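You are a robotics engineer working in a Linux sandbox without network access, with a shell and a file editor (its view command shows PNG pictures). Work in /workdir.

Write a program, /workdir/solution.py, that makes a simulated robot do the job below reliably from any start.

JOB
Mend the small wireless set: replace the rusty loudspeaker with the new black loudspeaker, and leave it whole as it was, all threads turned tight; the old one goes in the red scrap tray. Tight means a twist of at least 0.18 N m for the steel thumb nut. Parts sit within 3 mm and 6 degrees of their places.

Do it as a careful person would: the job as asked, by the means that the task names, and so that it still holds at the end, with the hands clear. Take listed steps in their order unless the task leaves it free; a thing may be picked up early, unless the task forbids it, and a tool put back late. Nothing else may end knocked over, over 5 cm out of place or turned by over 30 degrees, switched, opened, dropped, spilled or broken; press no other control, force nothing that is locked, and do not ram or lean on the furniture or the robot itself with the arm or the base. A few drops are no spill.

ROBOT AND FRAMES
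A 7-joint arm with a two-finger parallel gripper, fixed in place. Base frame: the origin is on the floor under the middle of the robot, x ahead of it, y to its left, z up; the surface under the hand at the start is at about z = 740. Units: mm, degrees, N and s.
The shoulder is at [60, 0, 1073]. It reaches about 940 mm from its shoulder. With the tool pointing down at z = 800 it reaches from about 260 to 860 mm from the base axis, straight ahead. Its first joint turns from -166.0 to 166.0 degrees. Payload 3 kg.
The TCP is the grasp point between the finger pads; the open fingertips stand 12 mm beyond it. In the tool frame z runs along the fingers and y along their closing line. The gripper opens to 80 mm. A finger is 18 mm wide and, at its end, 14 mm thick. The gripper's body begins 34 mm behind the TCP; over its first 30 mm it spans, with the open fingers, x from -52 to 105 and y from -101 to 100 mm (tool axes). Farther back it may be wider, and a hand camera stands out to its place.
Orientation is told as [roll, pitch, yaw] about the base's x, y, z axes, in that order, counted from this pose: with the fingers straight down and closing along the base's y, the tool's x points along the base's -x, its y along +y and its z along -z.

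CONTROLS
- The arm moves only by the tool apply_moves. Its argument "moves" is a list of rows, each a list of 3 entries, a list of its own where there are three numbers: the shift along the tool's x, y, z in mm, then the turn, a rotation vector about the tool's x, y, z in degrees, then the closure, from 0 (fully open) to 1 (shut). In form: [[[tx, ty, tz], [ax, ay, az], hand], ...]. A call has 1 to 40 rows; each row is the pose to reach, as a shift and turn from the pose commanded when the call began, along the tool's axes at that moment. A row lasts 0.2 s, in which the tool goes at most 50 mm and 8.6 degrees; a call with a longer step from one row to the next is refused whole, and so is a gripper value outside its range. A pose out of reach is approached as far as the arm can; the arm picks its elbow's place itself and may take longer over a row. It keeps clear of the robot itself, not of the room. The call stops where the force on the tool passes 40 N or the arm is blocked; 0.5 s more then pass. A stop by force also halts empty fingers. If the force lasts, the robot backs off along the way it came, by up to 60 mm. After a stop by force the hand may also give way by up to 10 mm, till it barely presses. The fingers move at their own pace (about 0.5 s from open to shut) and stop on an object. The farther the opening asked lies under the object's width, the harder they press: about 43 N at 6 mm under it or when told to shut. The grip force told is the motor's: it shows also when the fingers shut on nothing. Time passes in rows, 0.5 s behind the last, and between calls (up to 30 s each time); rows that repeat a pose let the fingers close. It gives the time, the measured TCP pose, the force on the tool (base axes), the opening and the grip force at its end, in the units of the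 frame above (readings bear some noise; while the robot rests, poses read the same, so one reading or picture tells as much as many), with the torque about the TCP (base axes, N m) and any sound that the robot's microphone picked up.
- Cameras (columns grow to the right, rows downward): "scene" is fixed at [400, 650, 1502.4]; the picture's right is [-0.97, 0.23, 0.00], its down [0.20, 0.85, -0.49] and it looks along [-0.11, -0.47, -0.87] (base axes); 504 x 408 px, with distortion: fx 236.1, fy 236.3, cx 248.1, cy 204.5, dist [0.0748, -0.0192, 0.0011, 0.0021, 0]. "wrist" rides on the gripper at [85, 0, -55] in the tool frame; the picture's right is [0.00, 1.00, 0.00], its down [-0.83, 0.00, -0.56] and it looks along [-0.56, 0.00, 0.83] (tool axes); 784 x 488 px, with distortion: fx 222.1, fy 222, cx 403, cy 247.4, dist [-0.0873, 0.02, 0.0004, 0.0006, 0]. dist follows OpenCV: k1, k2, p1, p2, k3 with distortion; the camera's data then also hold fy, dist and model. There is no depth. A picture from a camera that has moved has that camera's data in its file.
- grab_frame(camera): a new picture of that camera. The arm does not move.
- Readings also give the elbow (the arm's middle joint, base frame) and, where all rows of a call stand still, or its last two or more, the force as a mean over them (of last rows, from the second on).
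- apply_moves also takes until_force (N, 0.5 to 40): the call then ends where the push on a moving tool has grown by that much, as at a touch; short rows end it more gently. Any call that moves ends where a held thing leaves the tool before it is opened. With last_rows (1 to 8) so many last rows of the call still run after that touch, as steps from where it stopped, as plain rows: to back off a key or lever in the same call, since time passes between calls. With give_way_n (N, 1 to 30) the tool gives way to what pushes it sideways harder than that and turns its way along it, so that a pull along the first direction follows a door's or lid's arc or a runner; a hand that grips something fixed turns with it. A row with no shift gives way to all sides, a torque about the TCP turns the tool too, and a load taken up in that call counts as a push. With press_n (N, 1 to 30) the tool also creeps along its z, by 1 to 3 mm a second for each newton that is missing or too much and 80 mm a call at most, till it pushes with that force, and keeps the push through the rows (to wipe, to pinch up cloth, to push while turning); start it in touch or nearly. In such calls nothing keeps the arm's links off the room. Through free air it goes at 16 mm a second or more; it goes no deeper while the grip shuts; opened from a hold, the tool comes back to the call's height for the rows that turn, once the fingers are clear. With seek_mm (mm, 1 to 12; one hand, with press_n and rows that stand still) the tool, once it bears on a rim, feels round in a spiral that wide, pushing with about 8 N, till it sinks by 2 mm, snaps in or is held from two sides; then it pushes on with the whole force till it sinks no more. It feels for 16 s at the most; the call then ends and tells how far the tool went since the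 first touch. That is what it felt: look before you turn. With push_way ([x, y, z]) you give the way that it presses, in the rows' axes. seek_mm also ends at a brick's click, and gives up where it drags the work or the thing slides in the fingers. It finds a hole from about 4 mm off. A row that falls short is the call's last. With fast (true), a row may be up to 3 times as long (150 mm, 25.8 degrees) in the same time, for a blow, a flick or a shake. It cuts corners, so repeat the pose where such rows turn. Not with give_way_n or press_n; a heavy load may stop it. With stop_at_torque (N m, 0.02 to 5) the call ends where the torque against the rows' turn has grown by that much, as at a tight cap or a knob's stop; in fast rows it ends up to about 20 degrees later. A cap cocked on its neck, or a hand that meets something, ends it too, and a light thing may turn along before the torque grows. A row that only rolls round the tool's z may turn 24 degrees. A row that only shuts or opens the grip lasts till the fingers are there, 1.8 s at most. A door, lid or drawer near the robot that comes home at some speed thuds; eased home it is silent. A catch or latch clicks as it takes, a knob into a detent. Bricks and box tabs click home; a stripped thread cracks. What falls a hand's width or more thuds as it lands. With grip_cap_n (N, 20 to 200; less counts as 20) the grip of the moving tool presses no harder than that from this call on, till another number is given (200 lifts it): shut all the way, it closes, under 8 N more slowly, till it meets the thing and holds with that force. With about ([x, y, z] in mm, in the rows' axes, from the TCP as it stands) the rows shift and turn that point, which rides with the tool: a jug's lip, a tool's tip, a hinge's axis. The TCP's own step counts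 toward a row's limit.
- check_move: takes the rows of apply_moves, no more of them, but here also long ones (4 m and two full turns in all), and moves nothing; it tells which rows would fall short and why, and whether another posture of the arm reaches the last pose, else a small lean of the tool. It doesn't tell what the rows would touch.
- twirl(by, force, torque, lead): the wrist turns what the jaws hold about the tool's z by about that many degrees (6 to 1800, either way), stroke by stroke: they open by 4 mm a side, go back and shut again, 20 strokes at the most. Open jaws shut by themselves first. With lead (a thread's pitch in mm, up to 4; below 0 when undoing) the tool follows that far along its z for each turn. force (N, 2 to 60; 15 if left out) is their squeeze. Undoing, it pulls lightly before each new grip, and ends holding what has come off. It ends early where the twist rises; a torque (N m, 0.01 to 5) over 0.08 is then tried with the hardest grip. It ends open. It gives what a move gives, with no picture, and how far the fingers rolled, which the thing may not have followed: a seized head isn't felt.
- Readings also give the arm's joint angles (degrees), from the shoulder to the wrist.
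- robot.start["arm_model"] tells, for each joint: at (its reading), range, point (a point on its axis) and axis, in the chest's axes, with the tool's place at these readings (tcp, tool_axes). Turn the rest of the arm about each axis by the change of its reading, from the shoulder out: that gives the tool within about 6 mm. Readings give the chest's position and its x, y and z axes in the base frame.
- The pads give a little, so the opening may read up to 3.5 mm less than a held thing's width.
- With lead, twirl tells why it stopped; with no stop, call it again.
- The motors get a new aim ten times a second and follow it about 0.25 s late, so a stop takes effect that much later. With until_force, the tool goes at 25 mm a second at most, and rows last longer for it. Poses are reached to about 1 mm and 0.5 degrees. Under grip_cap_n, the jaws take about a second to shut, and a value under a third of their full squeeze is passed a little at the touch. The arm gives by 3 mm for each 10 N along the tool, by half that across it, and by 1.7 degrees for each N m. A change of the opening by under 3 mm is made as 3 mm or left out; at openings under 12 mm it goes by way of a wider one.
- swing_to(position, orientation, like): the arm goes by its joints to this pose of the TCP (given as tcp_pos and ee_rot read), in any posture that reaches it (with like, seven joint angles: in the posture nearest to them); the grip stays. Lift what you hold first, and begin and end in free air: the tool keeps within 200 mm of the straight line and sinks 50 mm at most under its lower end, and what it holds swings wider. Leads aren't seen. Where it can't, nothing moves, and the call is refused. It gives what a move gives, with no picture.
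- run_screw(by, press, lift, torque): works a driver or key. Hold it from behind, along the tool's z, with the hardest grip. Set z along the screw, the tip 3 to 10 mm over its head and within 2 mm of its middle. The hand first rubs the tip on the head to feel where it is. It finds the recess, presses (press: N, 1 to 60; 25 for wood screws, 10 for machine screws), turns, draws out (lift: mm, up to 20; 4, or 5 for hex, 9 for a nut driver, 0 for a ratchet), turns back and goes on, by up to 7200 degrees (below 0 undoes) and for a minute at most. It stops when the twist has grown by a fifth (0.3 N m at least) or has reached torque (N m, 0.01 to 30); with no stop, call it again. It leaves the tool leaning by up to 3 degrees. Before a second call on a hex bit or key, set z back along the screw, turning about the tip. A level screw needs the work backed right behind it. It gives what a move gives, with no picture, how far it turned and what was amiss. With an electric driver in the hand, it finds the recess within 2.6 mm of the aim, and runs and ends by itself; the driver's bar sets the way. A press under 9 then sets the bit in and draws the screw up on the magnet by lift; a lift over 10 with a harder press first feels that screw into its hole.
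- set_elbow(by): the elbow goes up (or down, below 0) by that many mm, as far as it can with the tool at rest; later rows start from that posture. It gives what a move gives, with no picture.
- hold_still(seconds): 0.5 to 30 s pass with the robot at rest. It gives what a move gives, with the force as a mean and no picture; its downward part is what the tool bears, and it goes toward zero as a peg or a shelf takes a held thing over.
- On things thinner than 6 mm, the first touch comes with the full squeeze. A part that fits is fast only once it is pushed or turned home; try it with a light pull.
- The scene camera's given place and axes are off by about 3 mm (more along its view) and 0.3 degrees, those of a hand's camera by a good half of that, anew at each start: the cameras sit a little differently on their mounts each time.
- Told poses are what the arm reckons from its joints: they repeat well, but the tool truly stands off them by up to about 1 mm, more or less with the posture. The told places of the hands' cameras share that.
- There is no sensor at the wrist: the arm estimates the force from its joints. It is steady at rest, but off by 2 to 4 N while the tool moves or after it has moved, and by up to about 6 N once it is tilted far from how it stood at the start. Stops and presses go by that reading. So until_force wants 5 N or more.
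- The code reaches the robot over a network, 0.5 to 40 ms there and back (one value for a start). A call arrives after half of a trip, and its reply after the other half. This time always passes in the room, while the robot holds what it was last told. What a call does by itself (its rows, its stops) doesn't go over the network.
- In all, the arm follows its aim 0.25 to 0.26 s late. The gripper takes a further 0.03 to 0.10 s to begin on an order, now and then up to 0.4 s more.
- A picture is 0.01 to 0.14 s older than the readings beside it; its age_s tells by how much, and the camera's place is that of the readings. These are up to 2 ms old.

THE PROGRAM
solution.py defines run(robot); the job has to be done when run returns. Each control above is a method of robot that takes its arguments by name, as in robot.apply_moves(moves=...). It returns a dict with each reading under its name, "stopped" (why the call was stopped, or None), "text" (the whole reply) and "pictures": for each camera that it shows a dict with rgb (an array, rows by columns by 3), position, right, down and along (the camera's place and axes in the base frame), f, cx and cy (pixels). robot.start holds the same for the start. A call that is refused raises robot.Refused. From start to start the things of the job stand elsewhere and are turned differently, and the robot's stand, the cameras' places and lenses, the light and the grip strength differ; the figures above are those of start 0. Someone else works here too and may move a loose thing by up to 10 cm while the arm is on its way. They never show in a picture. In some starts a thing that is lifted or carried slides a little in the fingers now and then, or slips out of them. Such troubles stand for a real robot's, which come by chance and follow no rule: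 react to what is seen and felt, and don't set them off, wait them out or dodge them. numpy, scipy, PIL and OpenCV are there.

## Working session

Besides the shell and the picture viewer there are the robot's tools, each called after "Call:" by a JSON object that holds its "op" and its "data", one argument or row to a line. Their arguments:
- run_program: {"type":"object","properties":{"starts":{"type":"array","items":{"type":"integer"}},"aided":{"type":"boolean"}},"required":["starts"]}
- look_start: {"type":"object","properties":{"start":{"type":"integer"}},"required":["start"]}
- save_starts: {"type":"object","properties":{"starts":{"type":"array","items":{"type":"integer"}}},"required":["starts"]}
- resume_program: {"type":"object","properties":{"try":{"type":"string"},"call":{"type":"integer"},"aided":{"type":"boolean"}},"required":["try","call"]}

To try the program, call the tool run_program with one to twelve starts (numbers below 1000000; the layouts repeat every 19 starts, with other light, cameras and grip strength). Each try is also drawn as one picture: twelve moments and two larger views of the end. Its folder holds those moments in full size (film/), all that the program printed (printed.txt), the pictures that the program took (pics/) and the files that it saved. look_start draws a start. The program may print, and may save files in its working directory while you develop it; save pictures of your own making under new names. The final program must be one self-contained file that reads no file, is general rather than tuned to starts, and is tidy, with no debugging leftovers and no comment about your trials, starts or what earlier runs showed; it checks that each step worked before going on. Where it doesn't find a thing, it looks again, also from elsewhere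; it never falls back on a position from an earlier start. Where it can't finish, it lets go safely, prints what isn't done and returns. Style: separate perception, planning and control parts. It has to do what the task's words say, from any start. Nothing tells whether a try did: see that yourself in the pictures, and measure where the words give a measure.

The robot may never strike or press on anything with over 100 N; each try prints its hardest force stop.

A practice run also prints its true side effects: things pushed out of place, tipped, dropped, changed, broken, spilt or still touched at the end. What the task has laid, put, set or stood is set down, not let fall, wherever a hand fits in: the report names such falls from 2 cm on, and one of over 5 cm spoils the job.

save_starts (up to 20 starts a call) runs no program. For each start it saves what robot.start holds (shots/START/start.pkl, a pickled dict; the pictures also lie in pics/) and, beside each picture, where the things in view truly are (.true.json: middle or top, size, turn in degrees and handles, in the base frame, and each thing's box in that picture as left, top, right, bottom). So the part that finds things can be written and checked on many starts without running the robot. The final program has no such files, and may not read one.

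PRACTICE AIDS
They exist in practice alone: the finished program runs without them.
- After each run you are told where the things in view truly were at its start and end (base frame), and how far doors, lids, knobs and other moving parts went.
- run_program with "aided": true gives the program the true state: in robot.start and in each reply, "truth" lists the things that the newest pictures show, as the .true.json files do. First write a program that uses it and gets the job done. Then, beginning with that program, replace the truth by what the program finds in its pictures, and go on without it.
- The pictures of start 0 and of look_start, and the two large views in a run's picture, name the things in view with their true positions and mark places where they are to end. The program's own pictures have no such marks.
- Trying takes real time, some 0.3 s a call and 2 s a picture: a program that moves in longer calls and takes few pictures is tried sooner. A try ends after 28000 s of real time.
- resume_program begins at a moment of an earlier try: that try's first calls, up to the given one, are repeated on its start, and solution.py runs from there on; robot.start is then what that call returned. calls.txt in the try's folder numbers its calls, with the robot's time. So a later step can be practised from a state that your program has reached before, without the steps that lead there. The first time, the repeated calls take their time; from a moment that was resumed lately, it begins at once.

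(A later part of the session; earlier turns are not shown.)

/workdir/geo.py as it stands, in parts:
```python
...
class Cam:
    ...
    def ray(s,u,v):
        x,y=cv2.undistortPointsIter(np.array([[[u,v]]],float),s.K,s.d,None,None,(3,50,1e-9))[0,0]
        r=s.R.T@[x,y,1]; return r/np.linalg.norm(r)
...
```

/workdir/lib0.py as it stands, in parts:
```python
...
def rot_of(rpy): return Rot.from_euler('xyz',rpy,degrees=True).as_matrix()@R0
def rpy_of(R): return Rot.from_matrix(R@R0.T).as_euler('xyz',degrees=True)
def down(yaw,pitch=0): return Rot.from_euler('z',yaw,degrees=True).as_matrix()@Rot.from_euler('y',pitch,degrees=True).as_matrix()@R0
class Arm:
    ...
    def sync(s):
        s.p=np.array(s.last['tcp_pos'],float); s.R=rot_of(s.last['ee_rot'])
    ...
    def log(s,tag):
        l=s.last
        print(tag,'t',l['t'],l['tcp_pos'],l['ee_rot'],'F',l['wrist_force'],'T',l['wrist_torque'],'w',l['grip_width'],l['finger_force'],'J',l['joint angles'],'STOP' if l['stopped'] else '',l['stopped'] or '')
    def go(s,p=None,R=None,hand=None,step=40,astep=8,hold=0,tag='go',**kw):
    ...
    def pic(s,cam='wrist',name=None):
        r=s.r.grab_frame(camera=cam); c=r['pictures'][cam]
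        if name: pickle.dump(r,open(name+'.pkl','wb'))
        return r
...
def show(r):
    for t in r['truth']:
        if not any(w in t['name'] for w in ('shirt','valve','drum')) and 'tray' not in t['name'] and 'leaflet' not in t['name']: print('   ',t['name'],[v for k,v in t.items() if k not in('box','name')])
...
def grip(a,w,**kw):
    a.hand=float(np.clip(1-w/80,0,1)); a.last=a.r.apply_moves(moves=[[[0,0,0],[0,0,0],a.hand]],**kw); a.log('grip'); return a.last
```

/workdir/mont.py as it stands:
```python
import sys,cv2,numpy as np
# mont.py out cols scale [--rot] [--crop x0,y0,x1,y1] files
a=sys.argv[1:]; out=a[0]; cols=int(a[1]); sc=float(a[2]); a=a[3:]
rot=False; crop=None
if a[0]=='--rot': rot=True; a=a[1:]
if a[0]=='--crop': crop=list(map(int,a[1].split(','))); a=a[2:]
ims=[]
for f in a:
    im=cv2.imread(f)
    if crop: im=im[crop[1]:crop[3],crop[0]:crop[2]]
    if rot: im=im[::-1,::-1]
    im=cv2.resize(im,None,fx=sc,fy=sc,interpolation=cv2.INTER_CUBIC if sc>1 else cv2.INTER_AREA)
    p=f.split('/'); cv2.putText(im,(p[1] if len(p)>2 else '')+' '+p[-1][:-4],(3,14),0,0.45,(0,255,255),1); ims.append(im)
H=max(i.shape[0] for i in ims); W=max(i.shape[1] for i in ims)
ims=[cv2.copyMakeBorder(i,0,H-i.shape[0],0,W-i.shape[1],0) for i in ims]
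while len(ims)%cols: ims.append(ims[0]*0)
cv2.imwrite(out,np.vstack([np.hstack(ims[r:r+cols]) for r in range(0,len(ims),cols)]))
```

```bash
cd /workdir; cut -c1-170 runs/007_start14/printed.txt | grep -v -e cover -e thumb -e 'new black' -e cabinet| head -50; P=runs/007_start14/pics; ls $P/*.png; python3 mont.py v/a.png 2 1.2 $(ls $P/*_wrist.png | tail -6)
```

```text
go t 308.8 [659.3, -211.3, 880.2] [0.1, -0.3, 98.8] F [1.9, 1.0, -1.2] T [-0.06, 0.23, -0.07] w 21.9 0.1 J [-46.3, 32.6, 29.0, 107.1, -21.1, 45.9, -104.9]  
go t 311.7 [659.3, -212.0, 826.8] [0.1, -0.2, 98.7] F [0.0, 0.7, -1.2] T [-0.06, -0.05, -0.04] w 21.9 0.0 J [-44.1, 38.1, 26.0, 106.7, -24.2, 40.9, -102.9]  
grip t 312.7 [659.4, -211.9, 826.6] [0.1, -0.2, 98.8] F [1.2, -0.8, -1.3] T [0.03, -0.04, -0.03] w 9.6 44.6 J [-44.1, 38.2, 26.0, 106.6, -24.2, 40.9, -103.0]  
    plywood shelf [[659.0, -212.0, 819.0], [184.0, 128.0, 34.0], -81.0, 0, [802.0, 836.0]]
    blue battery pack [[616.0, -219.0, 817.0], [70.0, 32.0, 19.0], -81.0, 0, [808.0, 827.0]]
    red wireless module [[701.0, -205.0, 817.0], [54.0, 28.0, 18.0], -81.0, 0, [808.0, 826.0]]
go t 316.0 [659.1, -211.5, 894.6] [0.1, -0.2, 98.7] F [-0.3, -2.1, -5.9] T [0.23, 0.0, -0.11] w 9.6 45.1 J [-46.4, 30.9, 29.3, 107.2, -19.8, 47.2, -105.6]  
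    plywood shelf [[659.0, -212.0, 887.0], [184.0, 128.0, 34.0], -81.0, 0, [870.0, 904.0]]
    blue battery pack [[616.0, -218.0, 886.0], [70.0, 32.0, 19.0], -81.0, 0, [876.0, 895.0]]
    red wireless module [[701.0, -205.0, 885.0], [54.0, 28.0, 18.0], -81.0, 0, [876.0, 894.0]]
    rusty loudspeaker [[660.0, -212.0, 774.0], [120.0, 120.0, 48.0], -81.0, 0, [750.0, 798.0]]
go t 316.8 [659.1, -211.7, 929.7] [0.1, -0.3, 98.7] F [1.2, -1.2, -2.8] T [0.13, 0.07, 0.02] w 9.6 45.2 J [-47.3, 27.6, 30.6, 106.5, -17.5, 50.8, -107.0]  
go t 319.7 [541.3, 231.2, 930.4] [0.1, 0.0, 89.8] F [1.3, -1.1, -5.1] T [0.24, 0.06, 0.01] w 9.6 45.1 J [-20.3, 13.1, 46.1, 129.4, -13.9, 42.4, -54.4]  
    plywood shelf [[541.0, 231.0, 923.0], [184.0, 128.0, 34.0], -90.0, 0, [905.0, 940.0]]
    blue battery pack [[498.0, 231.0, 921.0], [70.0, 32.0, 19.0], -90.0, 1, [912.0, 931.0]]
    red wireless module [[584.0, 230.0, 921.0], [54.0, 28.0, 18.0], -90.0, 0, [912.0, 930.0]]
go t 321.0 [541.5, 231.0, 775.7] [0.1, -0.1, 89.9] F [0.4, -0.5, -4.1] T [0.19, -0.04, 0.06] w 9.6 45.1 J [-7.8, 34.5, 29.8, 126.7, -37.3, 27.5, -38.4]  
go t 322.4 [541.3, 231.8, 764.5] [0.1, -0.1, 89.8] F [1.2, 0.0, -2.0] T [-0.02, 0.08, 0.05] w 9.6 45.2 J [-6.7, 36.0, 28.5, 126.0, -38.4, 26.6, -37.5] STOP stopped in row
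grip t 323.3 [541.3, 231.7, 764.6] [0.1, -0.1, 89.8] F [1.2, 0.1, 0.4] T [-0.06, 0.11, 0.07] w 21.6 0.2 J [-6.7, 36.0, 28.5, 126.0, -38.4, 26.6, -37.5]  
go t 324.4 [539.8, 228.8, 850.1] [0.1, -0.1, 89.8] F [1.7, -0.6, -2.1] T [0.16, 0.28, 0.06] w 21.6 0.2 J [-15.0, 24.1, 38.8, 130.0, -27.1, 33.8, -45.5]  
    plywood shelf [[541.0, 231.0, 757.0], [184.0, 128.0, 34.0], -90.0, 0, [740.0, 774.0]]
    blue battery pack [[498.0, 231.0, 756.0], [70.0, 32.0, 19.0], -90.0, 0, [746.0, 765.0]]
    red wireless module [[584.0, 231.0, 755.0], [54.0, 28.0, 18.0], -90.0, 0, [746.0, 764.0]]
go t 325.6 [540.2, 228.5, 930.0] [0.1, -0.1, 89.8] F [2.0, -2.2, -0.8] T [0.31, 0.19, 0.01] w 21.6 0.1 J [-21.5, 12.9, 47.0, 129.9, -13.9, 42.1, -54.6]  
go t 328.6 [699.7, -214.3, 929.8] [0.0, 0.0, 9.0] F [1.3, -0.8, -1.0] T [0.15, 0.14, 0.04] w 80.0 0.2 J [-34.2, 31.8, 18.3, 96.6, -11.9, 53.5, -20.5]  
    white speaker clamp [[648.0, -141.0, 778.0], [38.0, 38.0, 48.0], -81.0, 0, [754.0, 802.0]]
    white speaker clamp [[671.0, -283.0, 778.0], [38.0, 38.0, 48.0], -81.0, 0, [754.0, 802.0]]
    plywood shelf [[541.0, 231.0, 757.0], [184.0, 128.0, 34.0], -90.0, 0, [740.0, 774.0]]
    red wireless module [[584.0, 231.0, 755.0], [54.0, 28.0, 18.0], -90.0, 0, [746.0, 764.0]]
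    rusty loudspeaker [[660.0, -212.0, 774.0], [120.0, 120.0, 48.0], -81.0, 0, [750.0, 798.0]]
go t 330.0 [719.6, -213.3, 909.8] [-0.1, 25.1, 8.7] F [0.2, -1.0, -0.7] T [0.13, -0.04, -0.01] w 80.0 0.0 J [-21.7, 54.5, 12.1, 57.0, -18.8, 93.2, -18.3]  
go t 331.1 [699.8, -261.4, 890.1] [-0.1, 15.3, 8.8] F [0.8, -2.1, -0.1] T [0.32, 0.04, 0.15] w 80.0 0.1 J [-29.6, 45.7, 13.1, 75.9, -17.2, 73.6, -21.1]  
go t 334.0 [660.0, -171.1, 909.9] [0.1, 0.2, 98.9] F [0.6, -1.4, -2.6] T [0.27, 0.09, -0.04] w 80.0 0.1 J [-49.9, 29.6, 36.8, 109.6, -23.6, 48.5, -99.5]  
    white speaker clamp [[648.0, -141.0, 778.0], [38.0, 38.0, 48.0], -81.0, 0, [754.0, 802.0]]
    white speaker clamp [[671.0, -283.0, 778.0], [38.0, 38.0, 48.0], -81.0, 0, [754.0, 802.0]]
    plywood shelf [[541.0, 231.0, 757.0], [184.0, 128.0, 34.0], -90.0, 0, [740.0, 774.0]]
    blue battery pack [[498.0, 231.0, 756.0], [70.0, 32.0, 19.0], -90.0, 0, [746.0, 765.0]]
    red wireless module [[584.0, 231.0, 755.0], [54.0, 28.0, 18.0], -90.0, 0, [746.0, 764.0]]
    rusty loudspeaker [[660.0, -212.0, 774.0], [120.0, 120.0, 48.0], -81.0, 0, [750.0, 798.0]]
go t 335.0 [660.3, -213.1, 880.2] [0.2, 0.1, 98.7] F [1.2, -1.9, -1.1] T [0.18, 0.09, 0.1] w 80.0 0.0 J [-50.5, 34.2, 33.8, 106.6, -25.6, 47.0, -102.1]  
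runs/007_start14/pics/119_wrist.png
runs/007_start14/pics/121_wrist.png
runs/007_start14/pics/123_wrist.png
runs/007_start14/pics/125_wrist.png
runs/007_start14/pics/127_wrist.png
runs/007_start14/pics/130_wrist.png
runs/007_start14/pics/136_wrist.png
runs/007_start14/pics/139_wrist.png
runs/007_start14/pics/141_wrist.png
runs/007_start14/pics/143_wrist.png
runs/007_start14/pics/145_wrist.png
runs/007_start14/pics/147_wrist.png
```

View /workdir/v/a.png

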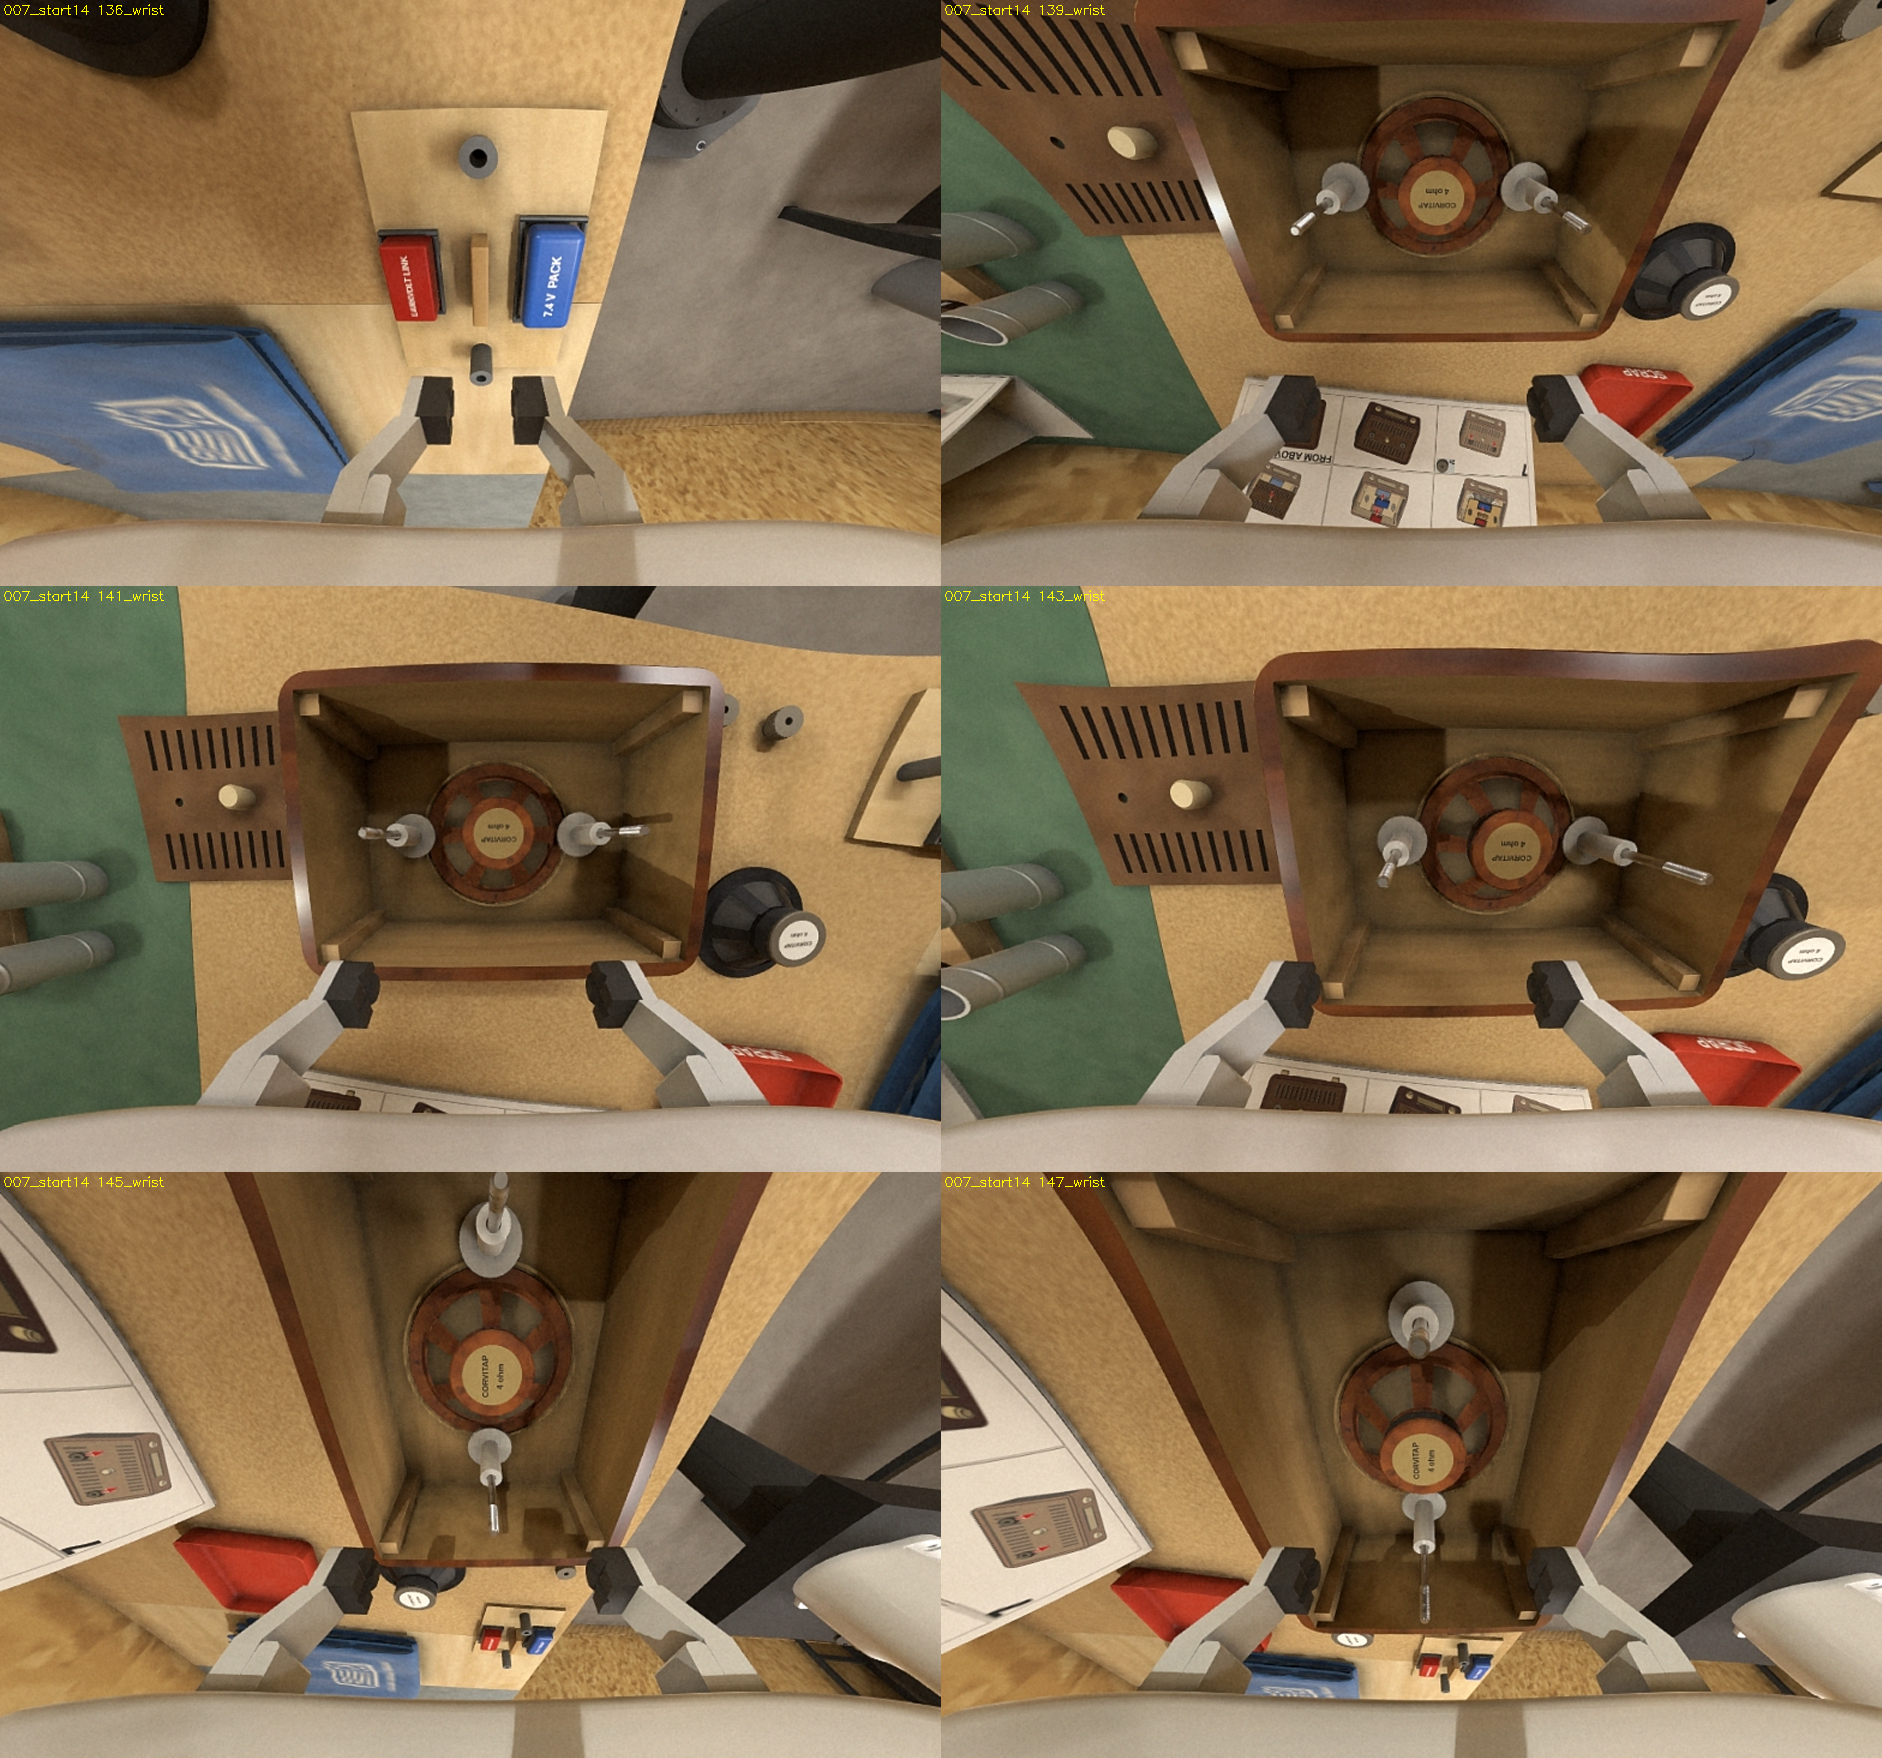

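```bash
cd /workdir; cat > ex2.py <<'E'
def run(robot):
    a=Arm(robot)
    c=robot.start['pictures']['scene']; p=np.array(c['position']); al=np.array(c['along']); dn=np.array(c['down']); rt=np.array(c['right'])
    print(p,al,dn,rt)
    def pose(y,z,off,dist):
        y=y/np.linalg.norm(y); z=z-y*(y@z); z/=np.linalg.norm(z); R=np.stack([np.cross(y,z),y,z],1)
        return p+al*dist-R@np.array(off),R
    for y,z,off,dist,h in ((al,dn,[20,0,-40],220,0.8),(-al,dn,[20,0,-40],220,0.8),(rt,dn,[0,0,-40],200,0.7),(-rt,dn,[0,0,-40],170,0.7),(rt,-al,[20,0,0],130,0.5)):
        P,R=pose(y,z,off,dist)
        try:
            a.last=robot.swing_to(position=list(P),orientation=list(rpy_of(R))); a.log('swing'); a.sync()
            grip(a,80*(1-h)); a.pic('scene')
        except robot.Refused as e: print(e)
E
cat lib0.py ex2.py > solution.py
```

```text
(no output)
```

Call:
{"op": "run_program", "data": {
  "starts": [14],
  "aided": true
}}

```text
start 14: the program ran to its end; ended at 20 s after 13 calls; force stops 0; side effects: none; picture: runs/008_start14/film.png
truly, at the start (base frame, mm): midget radio cabinet middle [654.0, -214.0, 798.0], turned -81.0 degrees; new black loudspeaker middle [707.0, 63.0, 764.0], turned -76.0 degrees; midget back cover middle [661.0, -213.0, 848.0], turned -81.0 degrees; steel thumb nut middle [649.0, -142.0, 848.0], turned -81.0 degrees; steel thumb nut middle [672.0, -284.0, 848.0], turned -81.0 degrees; red scrap tray top [926.0, 112.0, 744.0], turned 90.0 degrees
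truly, at the end (base frame, mm): midget radio cabinet middle [654.0, -214.0, 798.0], turned -81.0 degrees; new black loudspeaker middle [707.0, 63.0, 764.0], turned -76.0 degrees; midget back cover middle [661.0, -213.0, 848.0], turned -81.0 degrees; steel thumb nut middle [672.0, -284.0, 848.0], turned -81.0 degrees
[ 220.  -500.  1342.4] [ 0.72  0.33 -0.6 ] [-0.55 -0.25 -0.8 ] [ 0.42 -0.91  0.  ]
swing t 1.9 [365.6, -455.0, 1177.2] [-37.1, 0.0, -65.3] F [-1.4, -0.6, -1.6] T [0.05, 0.0, -0.02] w 80.0 0.1 J [-24.5, 4.1, -20.0, 100.9, -33.0, 90.0, 25.0]  
grip t 3.0 [365.7, -455.0, 1177.3] [-37.2, -0.1, -65.4] F [-0.5, -1.1, -3.1] T [0.05, 0.1, -0.04] w 16.1 0.0 J [-24.5, 4.2, -20.1, 100.8, -33.0, 90.1, 25.1]  
swing t 7.9 [348.6, -418.4, 1177.2] [37.1, 0.2, 115.0] F [-0.7, -1.4, -2.0] T [0.1, 0.06, 0.06] w 16.1 0.2 J [-23.4, -3.1, -18.4, 108.8, -34.6, 90.7, -151.8]  
grip t 8.6 [348.6, -418.5, 1177.3] [37.1, 0.2, 114.9] F [-0.7, -1.3, -1.9] T [0.1, 0.06, 0.06] w 16.1 0.1 J [-23.4, -3.1, -18.4, 108.7, -34.6, 90.7, -151.7]  
swing t 14.8 [342.7, -443.1, 1189.6] [-0.2, -37.0, -155.0] F [-1.9, -1.2, -2.7] T [0.01, 0.12, -0.02] w 16.1 0.1 J [-147.0, -49.9, 75.9, 106.5, 11.6, 81.8, 79.2]  
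grip t 15.5 [342.8, -443.1, 1189.6] [-0.2, -37.0, -155.0] F [-2.0, -1.1, -2.7] T [0.0, 0.1, -0.01] w 24.1 0.0 J [-147.0, -49.9, 75.9, 106.5, 11.6, 81.8, 79.2]  
swing t 19.7 [321.1, -453.2, 1207.7] [-0.1, 37.3, 24.7] F [0.0, 0.3, -1.9] T [-0.14, 0.12, 0.1] w 24.1 0.1 J [-47.5, -2.3, 0.7, 104.4, -35.1, 91.1, -68.1]  
grip t 20.4 [321.0, -453.1, 1207.8] [-0.2, 37.3, 24.6] F [0.0, 0.2, -1.9] T [-0.13, 0.12, 0.1] w 24.1 0.0 J [-47.5, -2.3, 0.7, 104.4, -35.1, 91.1, -68.0]  
it found no way there; nothing moved
```

```bash
cd /workdir; P=runs/008_start14/pics; ls $P/*.png; python3 mont.py v/a.png 2 2.6 --crop 70,70,430,340 $(ls $P/*_scene.png | tail -n +2)
```

```text
runs/008_start14/pics/000_scene.png
runs/008_start14/pics/000_wrist.png
runs/008_start14/pics/003_scene.png
runs/008_start14/pics/007_scene.png
runs/008_start14/pics/011_scene.png
runs/008_start14/pics/014_scene.png
```

View /workdir/v/a.png

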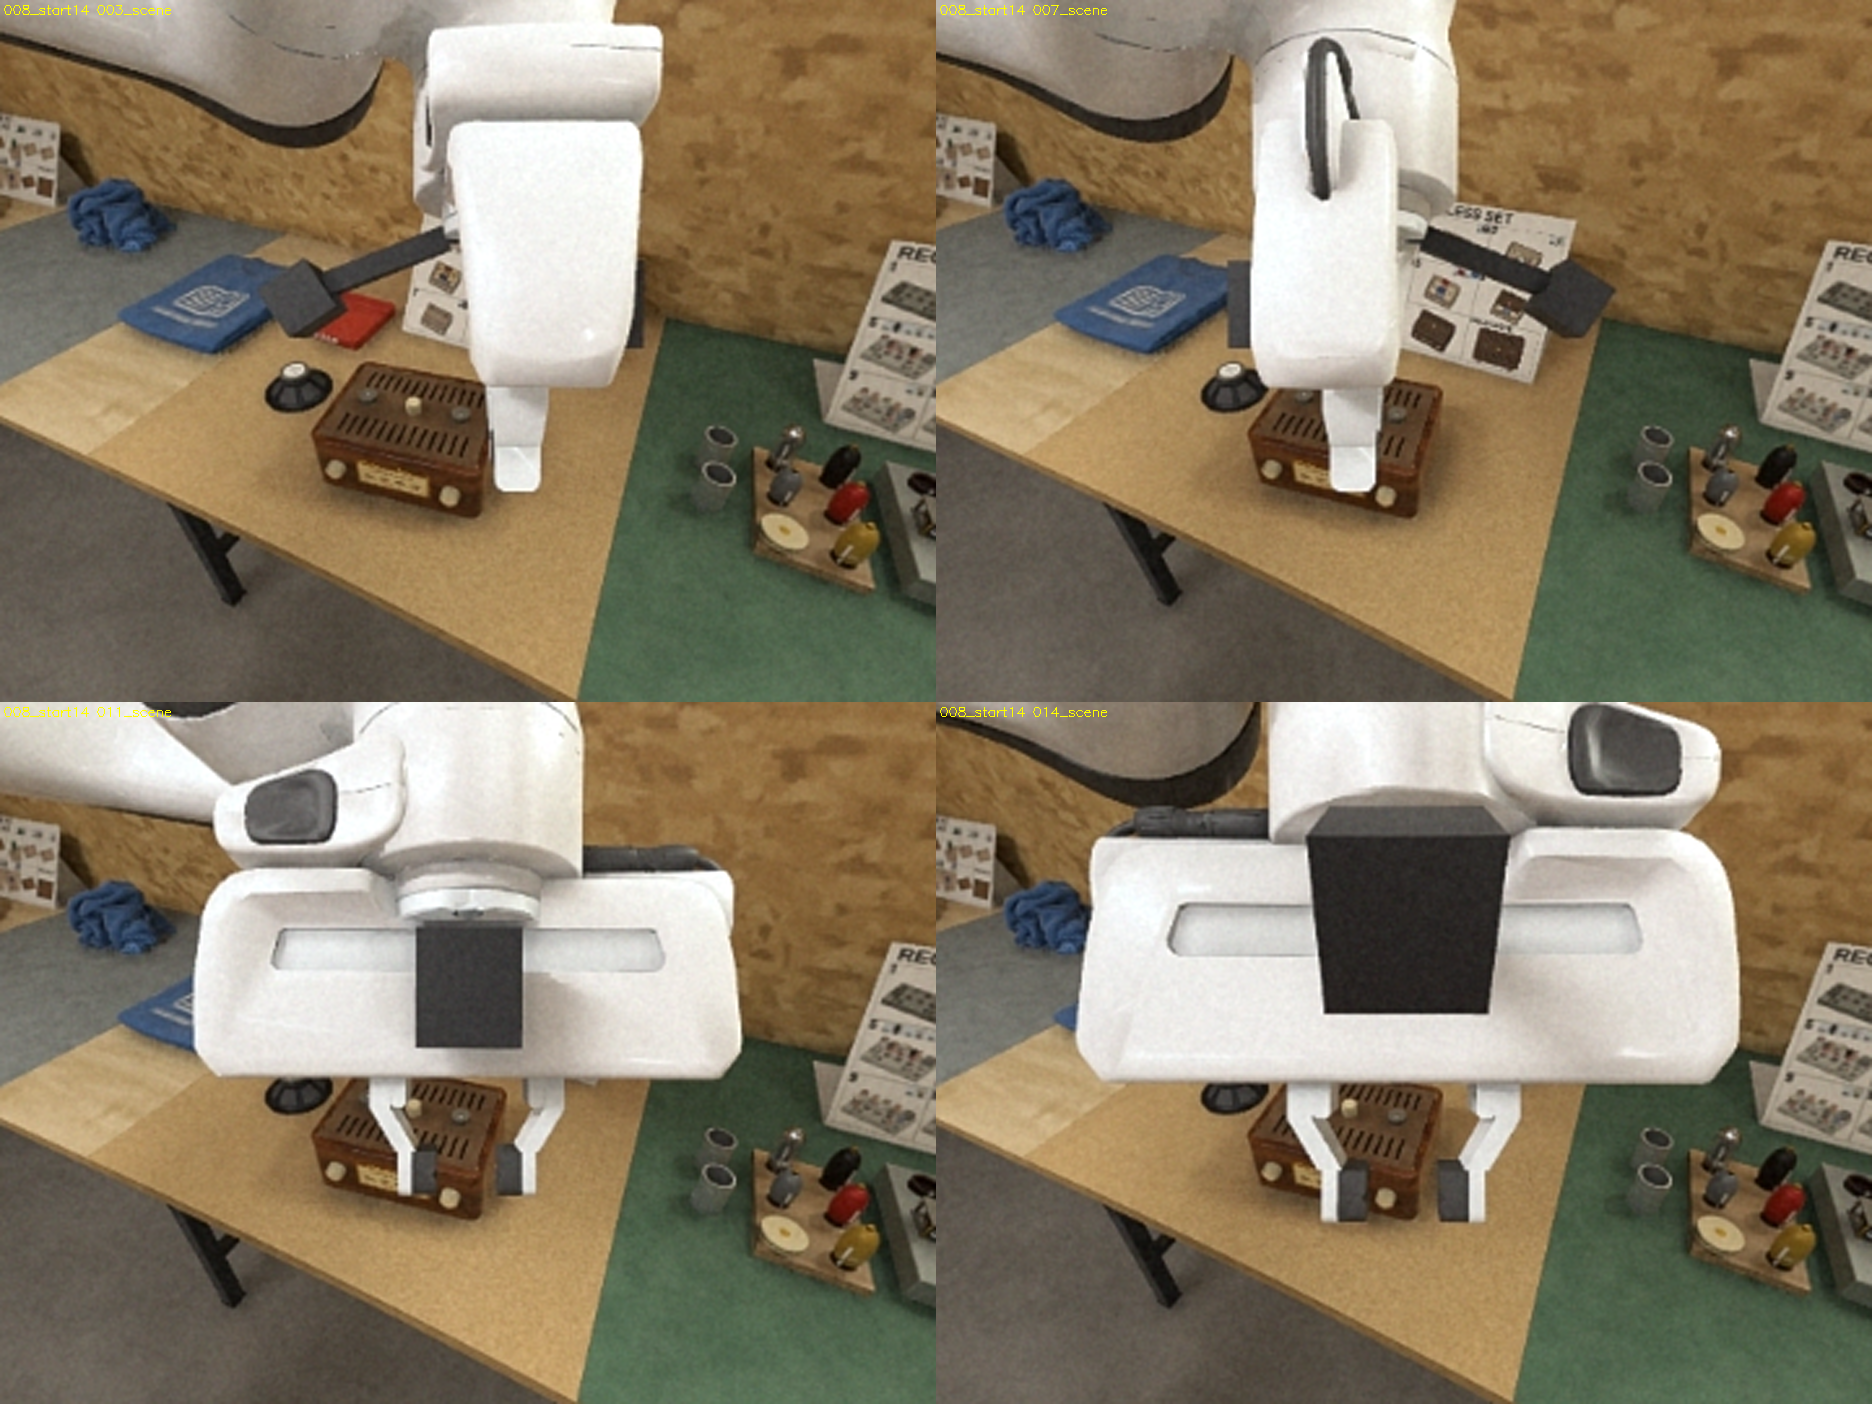

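```bash
cd /workdir; python3 - <<'E'
from geo import *
exec(open('lib0.py').read())
P='runs/008_start14/pics/'
poses={'003':([365.7,-455.0,1177.3],[-37.2,-0.1,-65.4],0,0),'007':([348.6,-418.5,1177.3],[37.1,0.2,114.9],1,0),'011':([342.8,-443.1,1189.6],[-0.2,-37.0,-155.0],0,1),'014':([321.0,-453.1,1207.8],[-0.2,37.3,24.6],1,1)}
def hit(n,pts,axis,val):
    p,e,col,row=poses[n]; R=rot_of(e); c=Cam(P+n+'_scene.png'); o=R.T@(c.p-p)
    for x,y in pts:
        d=R.T@c.ray((x-936*col)/2.6+70-.3,(y-702*row)/2.6+70-.3); print(n,o+d*(val-o[axis])/d[axis])
print('cam');hit('003',[(261,285),(303,258),(343,310),(299,338)],1,-16); hit('007',[(1613,287),(1574,260),(1573,338)],1,16)
print('tip');hit('003',[(495,491),(541,491)],1,-22); hit('007',[(1330,491),(1376,491)],1,22)
print('palm');hit('003',[(487,387),(608,387),(472,360),(622,360),(450,130),(642,130)],1,-98); hit('007',[(1266,388),(1385,388),(1251,340),(1398,340)],1,98)
print('box');hit('003',[(644,262),(644,348)],1,-16); hit('007',[(1228,262),(1228,348)],1,16); hit('011',[(416,922),(523,1047)],0,-52)
print('front');hit('011',[(220,1078),(197,1048),(720,1078),(742,1040),(398,1194),(436,1194),(436,1151),(497,1194),(535,1194),(369,1100),(564,1100)],0,-12)
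E
cat > ex2.py <<'E'
def run(robot):
    a=Arm(robot)
    C=np.array([659.6,-212]); Y=np.radians(-81); U=np.array([np.cos(Y),np.sin(Y)]); V=np.array([-U[1],U[0]])
    def probe(tag,xy,yaw,z0,z1):
        a.go([*xy,z0],down(yaw),tag='-')
        a.go([*xy,z1],step=3,until_force=5,tag='PROBE '+tag)
        a.go([*xy,z0],down(yaw),tag='-')
    a.go([660,-212,900],down(9+65))
    probe('rim',C,9+65,825,800)
    a.go([660,-212,880],down(99),hand=0.4)
    S=C+U*72
    # tool +x points along +U at yaw 99
    for dx in (0,12,16,19,22,25,30,40):
        probe(f'stud at x={dx}',S-U*dx,99,840 if dx<25 else 830,812)
    a.go([*S,880]); S=C-U*72; a.go([*S,880])
    for dx in (16,19,22,25,40):
        probe(f'stud at x={-dx}',S+U*dx,99,840 if dx<25 else 830,812)
    a.go([*S,900]); show(a.pic())
E
cat lib0.py ex2.py > solution.py; tail -1 runs/007_start14/calls.txt
```

```text
cam
003 [105.45 -16.   -67.5 ]
003 [ 88.01 -16.   -78.92]
003 [ 71.37 -16.   -57.16]
003 [ 89.76 -16.   -45.33]
007 [108.66  16.   -66.32]
007 [ 92.76  16.   -77.7 ]
007 [ 92.41  16.   -45.21]
tip
003 [  7.58 -22.    17.08]
003 [-11.09 -22.    16.93]
007 [-8.56 22.   16.83]
007 [10.16 22.   16.94]
palm
003 [ 14.11 -98.   -30.9 ]
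003 [-16.17 -98.   -31.02]
003 [ 17.91 -98.   -37.72]
003 [-19.64 -98.   -37.8 ]
003 [ 23.55 -98.   -95.23]
003 [-23.92 -98.   -94.68]
007 [-13.5   98.   -31.06]
007 [ 16.42  98.   -30.91]
007 [-17.21  98.   -43.14]
007 [ 19.75  98.   -43.01]
box
003 [-54.67 -16.   -77.12]
003 [-54.86 -16.   -41.28]
007 [-51.75  16.   -77.52]
007 [-52.02  16.   -41.54]
011 [-52.   -14.81 -79.81]
011 [-52.    17.98 -41.79]
front
011 [-12.   -93.55 -30.05]
011 [ -12.   -102.11  -41.53]
011 [-12.    97.7  -30.42]
011 [-12.   105.75 -44.94]
011 [-12.   -25.45  14.8 ]
011 [-12.   -10.76  14.83]
011 [-12.   -10.8   -1.69]
011 [-12.    12.86  14.77]
011 [-12.    27.52  14.67]
011 [-12.   -36.85 -21.44]
011 [-12.    38.82 -21.59]
128 335.0 s grab_frame
```

Call:
{"op": "resume_program", "data": {
  "try": "007_start14",
  "call": 128,
  "aided": true
}}

```text
start 14: the program ran to its end; ended at 393 s after 48 calls; force stops 0; side effects: none; picture: runs/009_start14/film.png
truly, at the start (base frame, mm): midget radio cabinet middle [654.0, -214.0, 798.0], turned -81.0 degrees; new black loudspeaker middle [707.0, 63.0, 764.0], turned -76.0 degrees; midget back cover middle [661.0, -213.0, 848.0], turned -81.0 degrees; steel thumb nut middle [649.0, -142.0, 848.0], turned -81.0 degrees; steel thumb nut middle [672.0, -284.0, 848.0], turned -81.0 degrees; red scrap tray top [926.0, 112.0, 744.0], turned 90.0 degrees
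truly, at the end (base frame, mm): midget radio cabinet middle [653.0, -213.0, 798.0], turned -81.0 degrees; new black loudspeaker middle [707.0, 63.0, 764.0], turned -76.0 degrees; white speaker clamp middle [648.0, -141.0, 778.0], turned -81.0 degrees; white speaker clamp middle [671.0, -283.0, 778.0], turned -81.0 degrees; plywood shelf middle [541.0, 231.0, 757.0], turned -90.0 degrees; blue battery pack middle [498.0, 231.0, 756.0], turned -90.0 degrees; red wireless module middle [584.0, 231.0, 755.0], turned -90.0 degrees; midget back cover middle [659.0, -453.0, 752.0], turned -81.0 degrees; steel thumb nut middle [519.0, -30.0, 747.0], turned 179.0 degrees; steel thumb nut middle [518.0, 30.0, 747.0], turned -102.0 degrees; rusty loudspeaker middle [660.0, -212.0, 774.0], turned -81.0 degrees; red scrap tray top [926.0, 112.0, 744.0], turned 90.0 degrees; radio leaflet middle [1047.0, -221.0, 873.0], turned -90.0 degrees; red scrap tray middle [926.0, 112.0, 754.0], turned -90.0 degrees
26.3, 40.1, -97.2]  
PROBE stud at x=-22 t 384.9 [652.1, -162.2, 811.9] [0.0, 0.2, 99.0] F [2.1, -1.4, -1.5] T [0.22, 0.22, 0.05] w 48.0 0.1 J [-42.8, 37.7, 28.0, 111.5, -28.4, 37.6, -95.9]  
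- t 385.6 [651.1, -161.8, 840.1] [0.0, 0.0, 99.0] F [-0.8, 0.0, -1.5] T [0.06, -0.07, 0.01] w 48.0 0.0 J [-44.3, 34.3, 29.9, 112.3, -26.0, 40.0, -97.4]  
- t 386.3 [651.8, -165.8, 830.5] [-0.1, -0.1, 99.0] F [0.9, -0.8, -0.2] T [0.12, 0.0, 0.0] w 48.0 0.1 J [-44.1, 35.7, 29.2, 111.7, -26.6, 39.2, -97.4]  
PROBE stud at x=-25 t 388.0 [651.7, -165.3, 811.8] [-0.1, -0.1, 98.9] F [0.2, -2.4, -1.9] T [0.35, -0.03, 0.22] w 48.0 0.1 J [-43.0, 37.7, 27.9, 111.3, -27.8, 37.6, -96.6]  
- t 388.8 [651.9, -165.7, 830.2] [-0.1, 0.0, 98.9] F [1.3, -0.9, -0.9] T [0.08, 0.15, 0.01] w 48.0 0.0 J [-43.9, 35.6, 29.1, 111.8, -26.5, 39.1, -97.4]  
- t 389.5 [654.8, -180.1, 830.5] [0.0, -0.1, 99.0] F [1.8, -0.8, -2.1] T [0.07, 0.16, -0.01] w 48.0 0.0 J [-44.6, 36.5, 28.8, 110.1, -26.3, 40.0, -99.0]  
PROBE stud at x=-40 t 391.2 [654.3, -180.5, 811.9] [-0.1, -0.1, 99.0] F [1.2, 0.2, -0.9] T [0.13, 0.0, -0.03] w 48.0 0.1 J [-43.7, 38.5, 27.5, 109.7, -27.5, 38.3, -98.2]  
- t 392.1 [654.4, -179.7, 830.2] [-0.1, -0.1, 99.0] F [-0.9, -2.1, -1.2] T [0.18, -0.15, -0.12] w 48.0 0.1 J [-44.5, 36.4, 28.7, 110.3, -26.2, 39.8, -99.0]  
go t 393.3 [647.8, -140.7, 900.1] [-0.1, 0.0, 98.9] F [0.9, 0.6, -0.7] T [-0.01, 0.09, -0.02] w 48.0 0.1 J [-45.7, 26.5, 33.7, 114.6, -20.5, 44.7, -98.9]  
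    midget radio cabinet [[653.0, -213.0, 798.0], [249.0, 194.0, 116.0], -81.0, 0, [740.0, 856.0]]
    new black loudspeaker [[707.0, 63.0, 764.0], [120.0, 120.0, 48.0], -76.0, 0, [740.0, 788.0]]
    white speaker clamp [[648.0, -141.0, 778.0], [38.0, 38.0, 48.0], -81.0, 0, [754.0, 802.0]]
    white speaker clamp [[671.0, -283.0, 778.0], [38.0, 38.0, 48.0], -81.0, 0, [754.0, 802.0]]
    plywood shelf [[541.0, 231.0, 757.0], [184.0, 128.0, 34.0], -90.0, 0, [740.0, 774.0]]
    blue battery pack [[498.0, 231.0, 756.0], [70.0, 32.0, 19.0], -90.0, 0, [746.0, 765.0]]
    red wireless module [[584.0, 231.0, 755.0], [54.0, 28.0, 18.0], -90.0, 0, [746.0, 764.0]]
    midget back cover [[659.0, -453.0, 752.0], [227.0, 157.0, 23.0], -81.0, 0, [740.0, 763.0]]
    steel thumb nut [[519.0, -30.0, 747.0], [26.0, 26.0, 15.0], 179.0, 0, [740.0, 755.0]]
    steel thumb nut [[518.0, 30.0, 747.0], [26.0, 26.0, 15.0], -102.0, 0, [740.0, 755.0]]
    rusty loudspeaker [[660.0, -212.0, 774.0], [120.0, 120.0, 48.0], -81.0, 0, [750.0, 798.0]]
```

```bash
cd /workdir; grep PROBE runs/009_start14/printed.txt | sed 's/ J .*\]//' | cut -c1-170
```

```text
PROBE rim t 339.5 [659.9, -211.3, 807.3] [0.0, 0.0, 74.2] F [0.5, -0.5, 0.2] T [0.17, -0.16, 0.11] w 80.0 0.0 STOP stopped in row 9: the force on the tool changed by as m
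PROBE stud at x=0 t 344.9 [670.3, -283.5, 822.6] [0.1, -0.2, 99.0] F [0.0, 0.5, -0.5] T [0.02, -0.01, 0.18] w 48.0 0.0 STOP stopped in row 8: the force on the tool change
PROBE stud at x=12 t 348.6 [668.9, -271.5, 822.4] [-0.4, 0.1, 99.0] F [0.8, -1.3, 0.4] T [0.27, 0.06, 0.07] w 48.0 0.0 STOP stopped in row 9: the force on the tool change
PROBE stud at x=16 t 352.2 [668.4, -267.2, 822.3] [0.0, 0.3, 99.0] F [1.2, -0.6, -0.1] T [0.06, 0.12, 0.1] w 48.0 0.1 STOP stopped in row 9: the force on the tool changed
PROBE stud at x=19 t 356.0 [668.5, -264.1, 820.4] [0.2, -0.2, 99.0] F [-0.9, -2.1, 1.1] T [0.2, -0.09, 0.06] w 48.0 0.0 STOP stopped in row 9: the force on the tool chang
PROBE stud at x=22 t 360.0 [667.0, -261.6, 811.9] [0.2, -0.2, 99.0] F [0.8, -0.5, -1.5] T [0.14, 0.12, -0.01] w 48.0 0.0  
PROBE stud at x=25 t 363.1 [666.6, -258.9, 812.5] [0.2, -0.2, 99.0] F [1.0, -1.7, -1.1] T [0.25, 0.11, 0.03] w 48.0 0.2  
PROBE stud at x=30 t 366.3 [665.8, -253.0, 812.2] [0.2, -0.2, 99.0] F [0.8, -1.0, -0.8] T [0.28, 0.11, 0.0] w 48.0 0.0  
PROBE stud at x=40 t 369.4 [663.8, -243.6, 812.6] [0.2, -0.2, 99.0] F [1.9, -1.0, -0.3] T [0.1, 0.21, 0.04] w 48.0 0.1  
PROBE stud at x=-16 t 377.2 [650.1, -157.3, 821.7] [0.2, -0.3, 99.0] F [0.5, -4.0, -0.1] T [0.54, 0.03, 0.05] w 48.0 0.0 STOP stopped in row 9: the force on the tool chan
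PROBE stud at x=-19 t 380.9 [651.6, -159.4, 820.7] [0.0, 0.2, 99.0] F [0.0, -0.9, -0.7] T [0.05, -0.02, 0.08] w 48.0 0.1 STOP stopped in row 9: the force on the tool chan
PROBE stud at x=-22 t 384.9 [652.1, -162.2, 811.9] [0.0, 0.2, 99.0] F [2.1, -1.4, -1.5] T [0.22, 0.22, 0.05] w 48.0 0.1  
PROBE stud at x=-25 t 388.0 [651.7, -165.3, 811.8] [-0.1, -0.1, 98.9] F [0.2, -2.4, -1.9] T [0.35, -0.03, 0.22] w 48.0 0.1  
PROBE stud at x=-40 t 391.2 [654.3, -180.5, 811.9] [-0.1, -0.1, 99.0] F [1.2, 0.2, -0.9] T [0.13, 0.0, -0.03] w 48.0 0.1  
```

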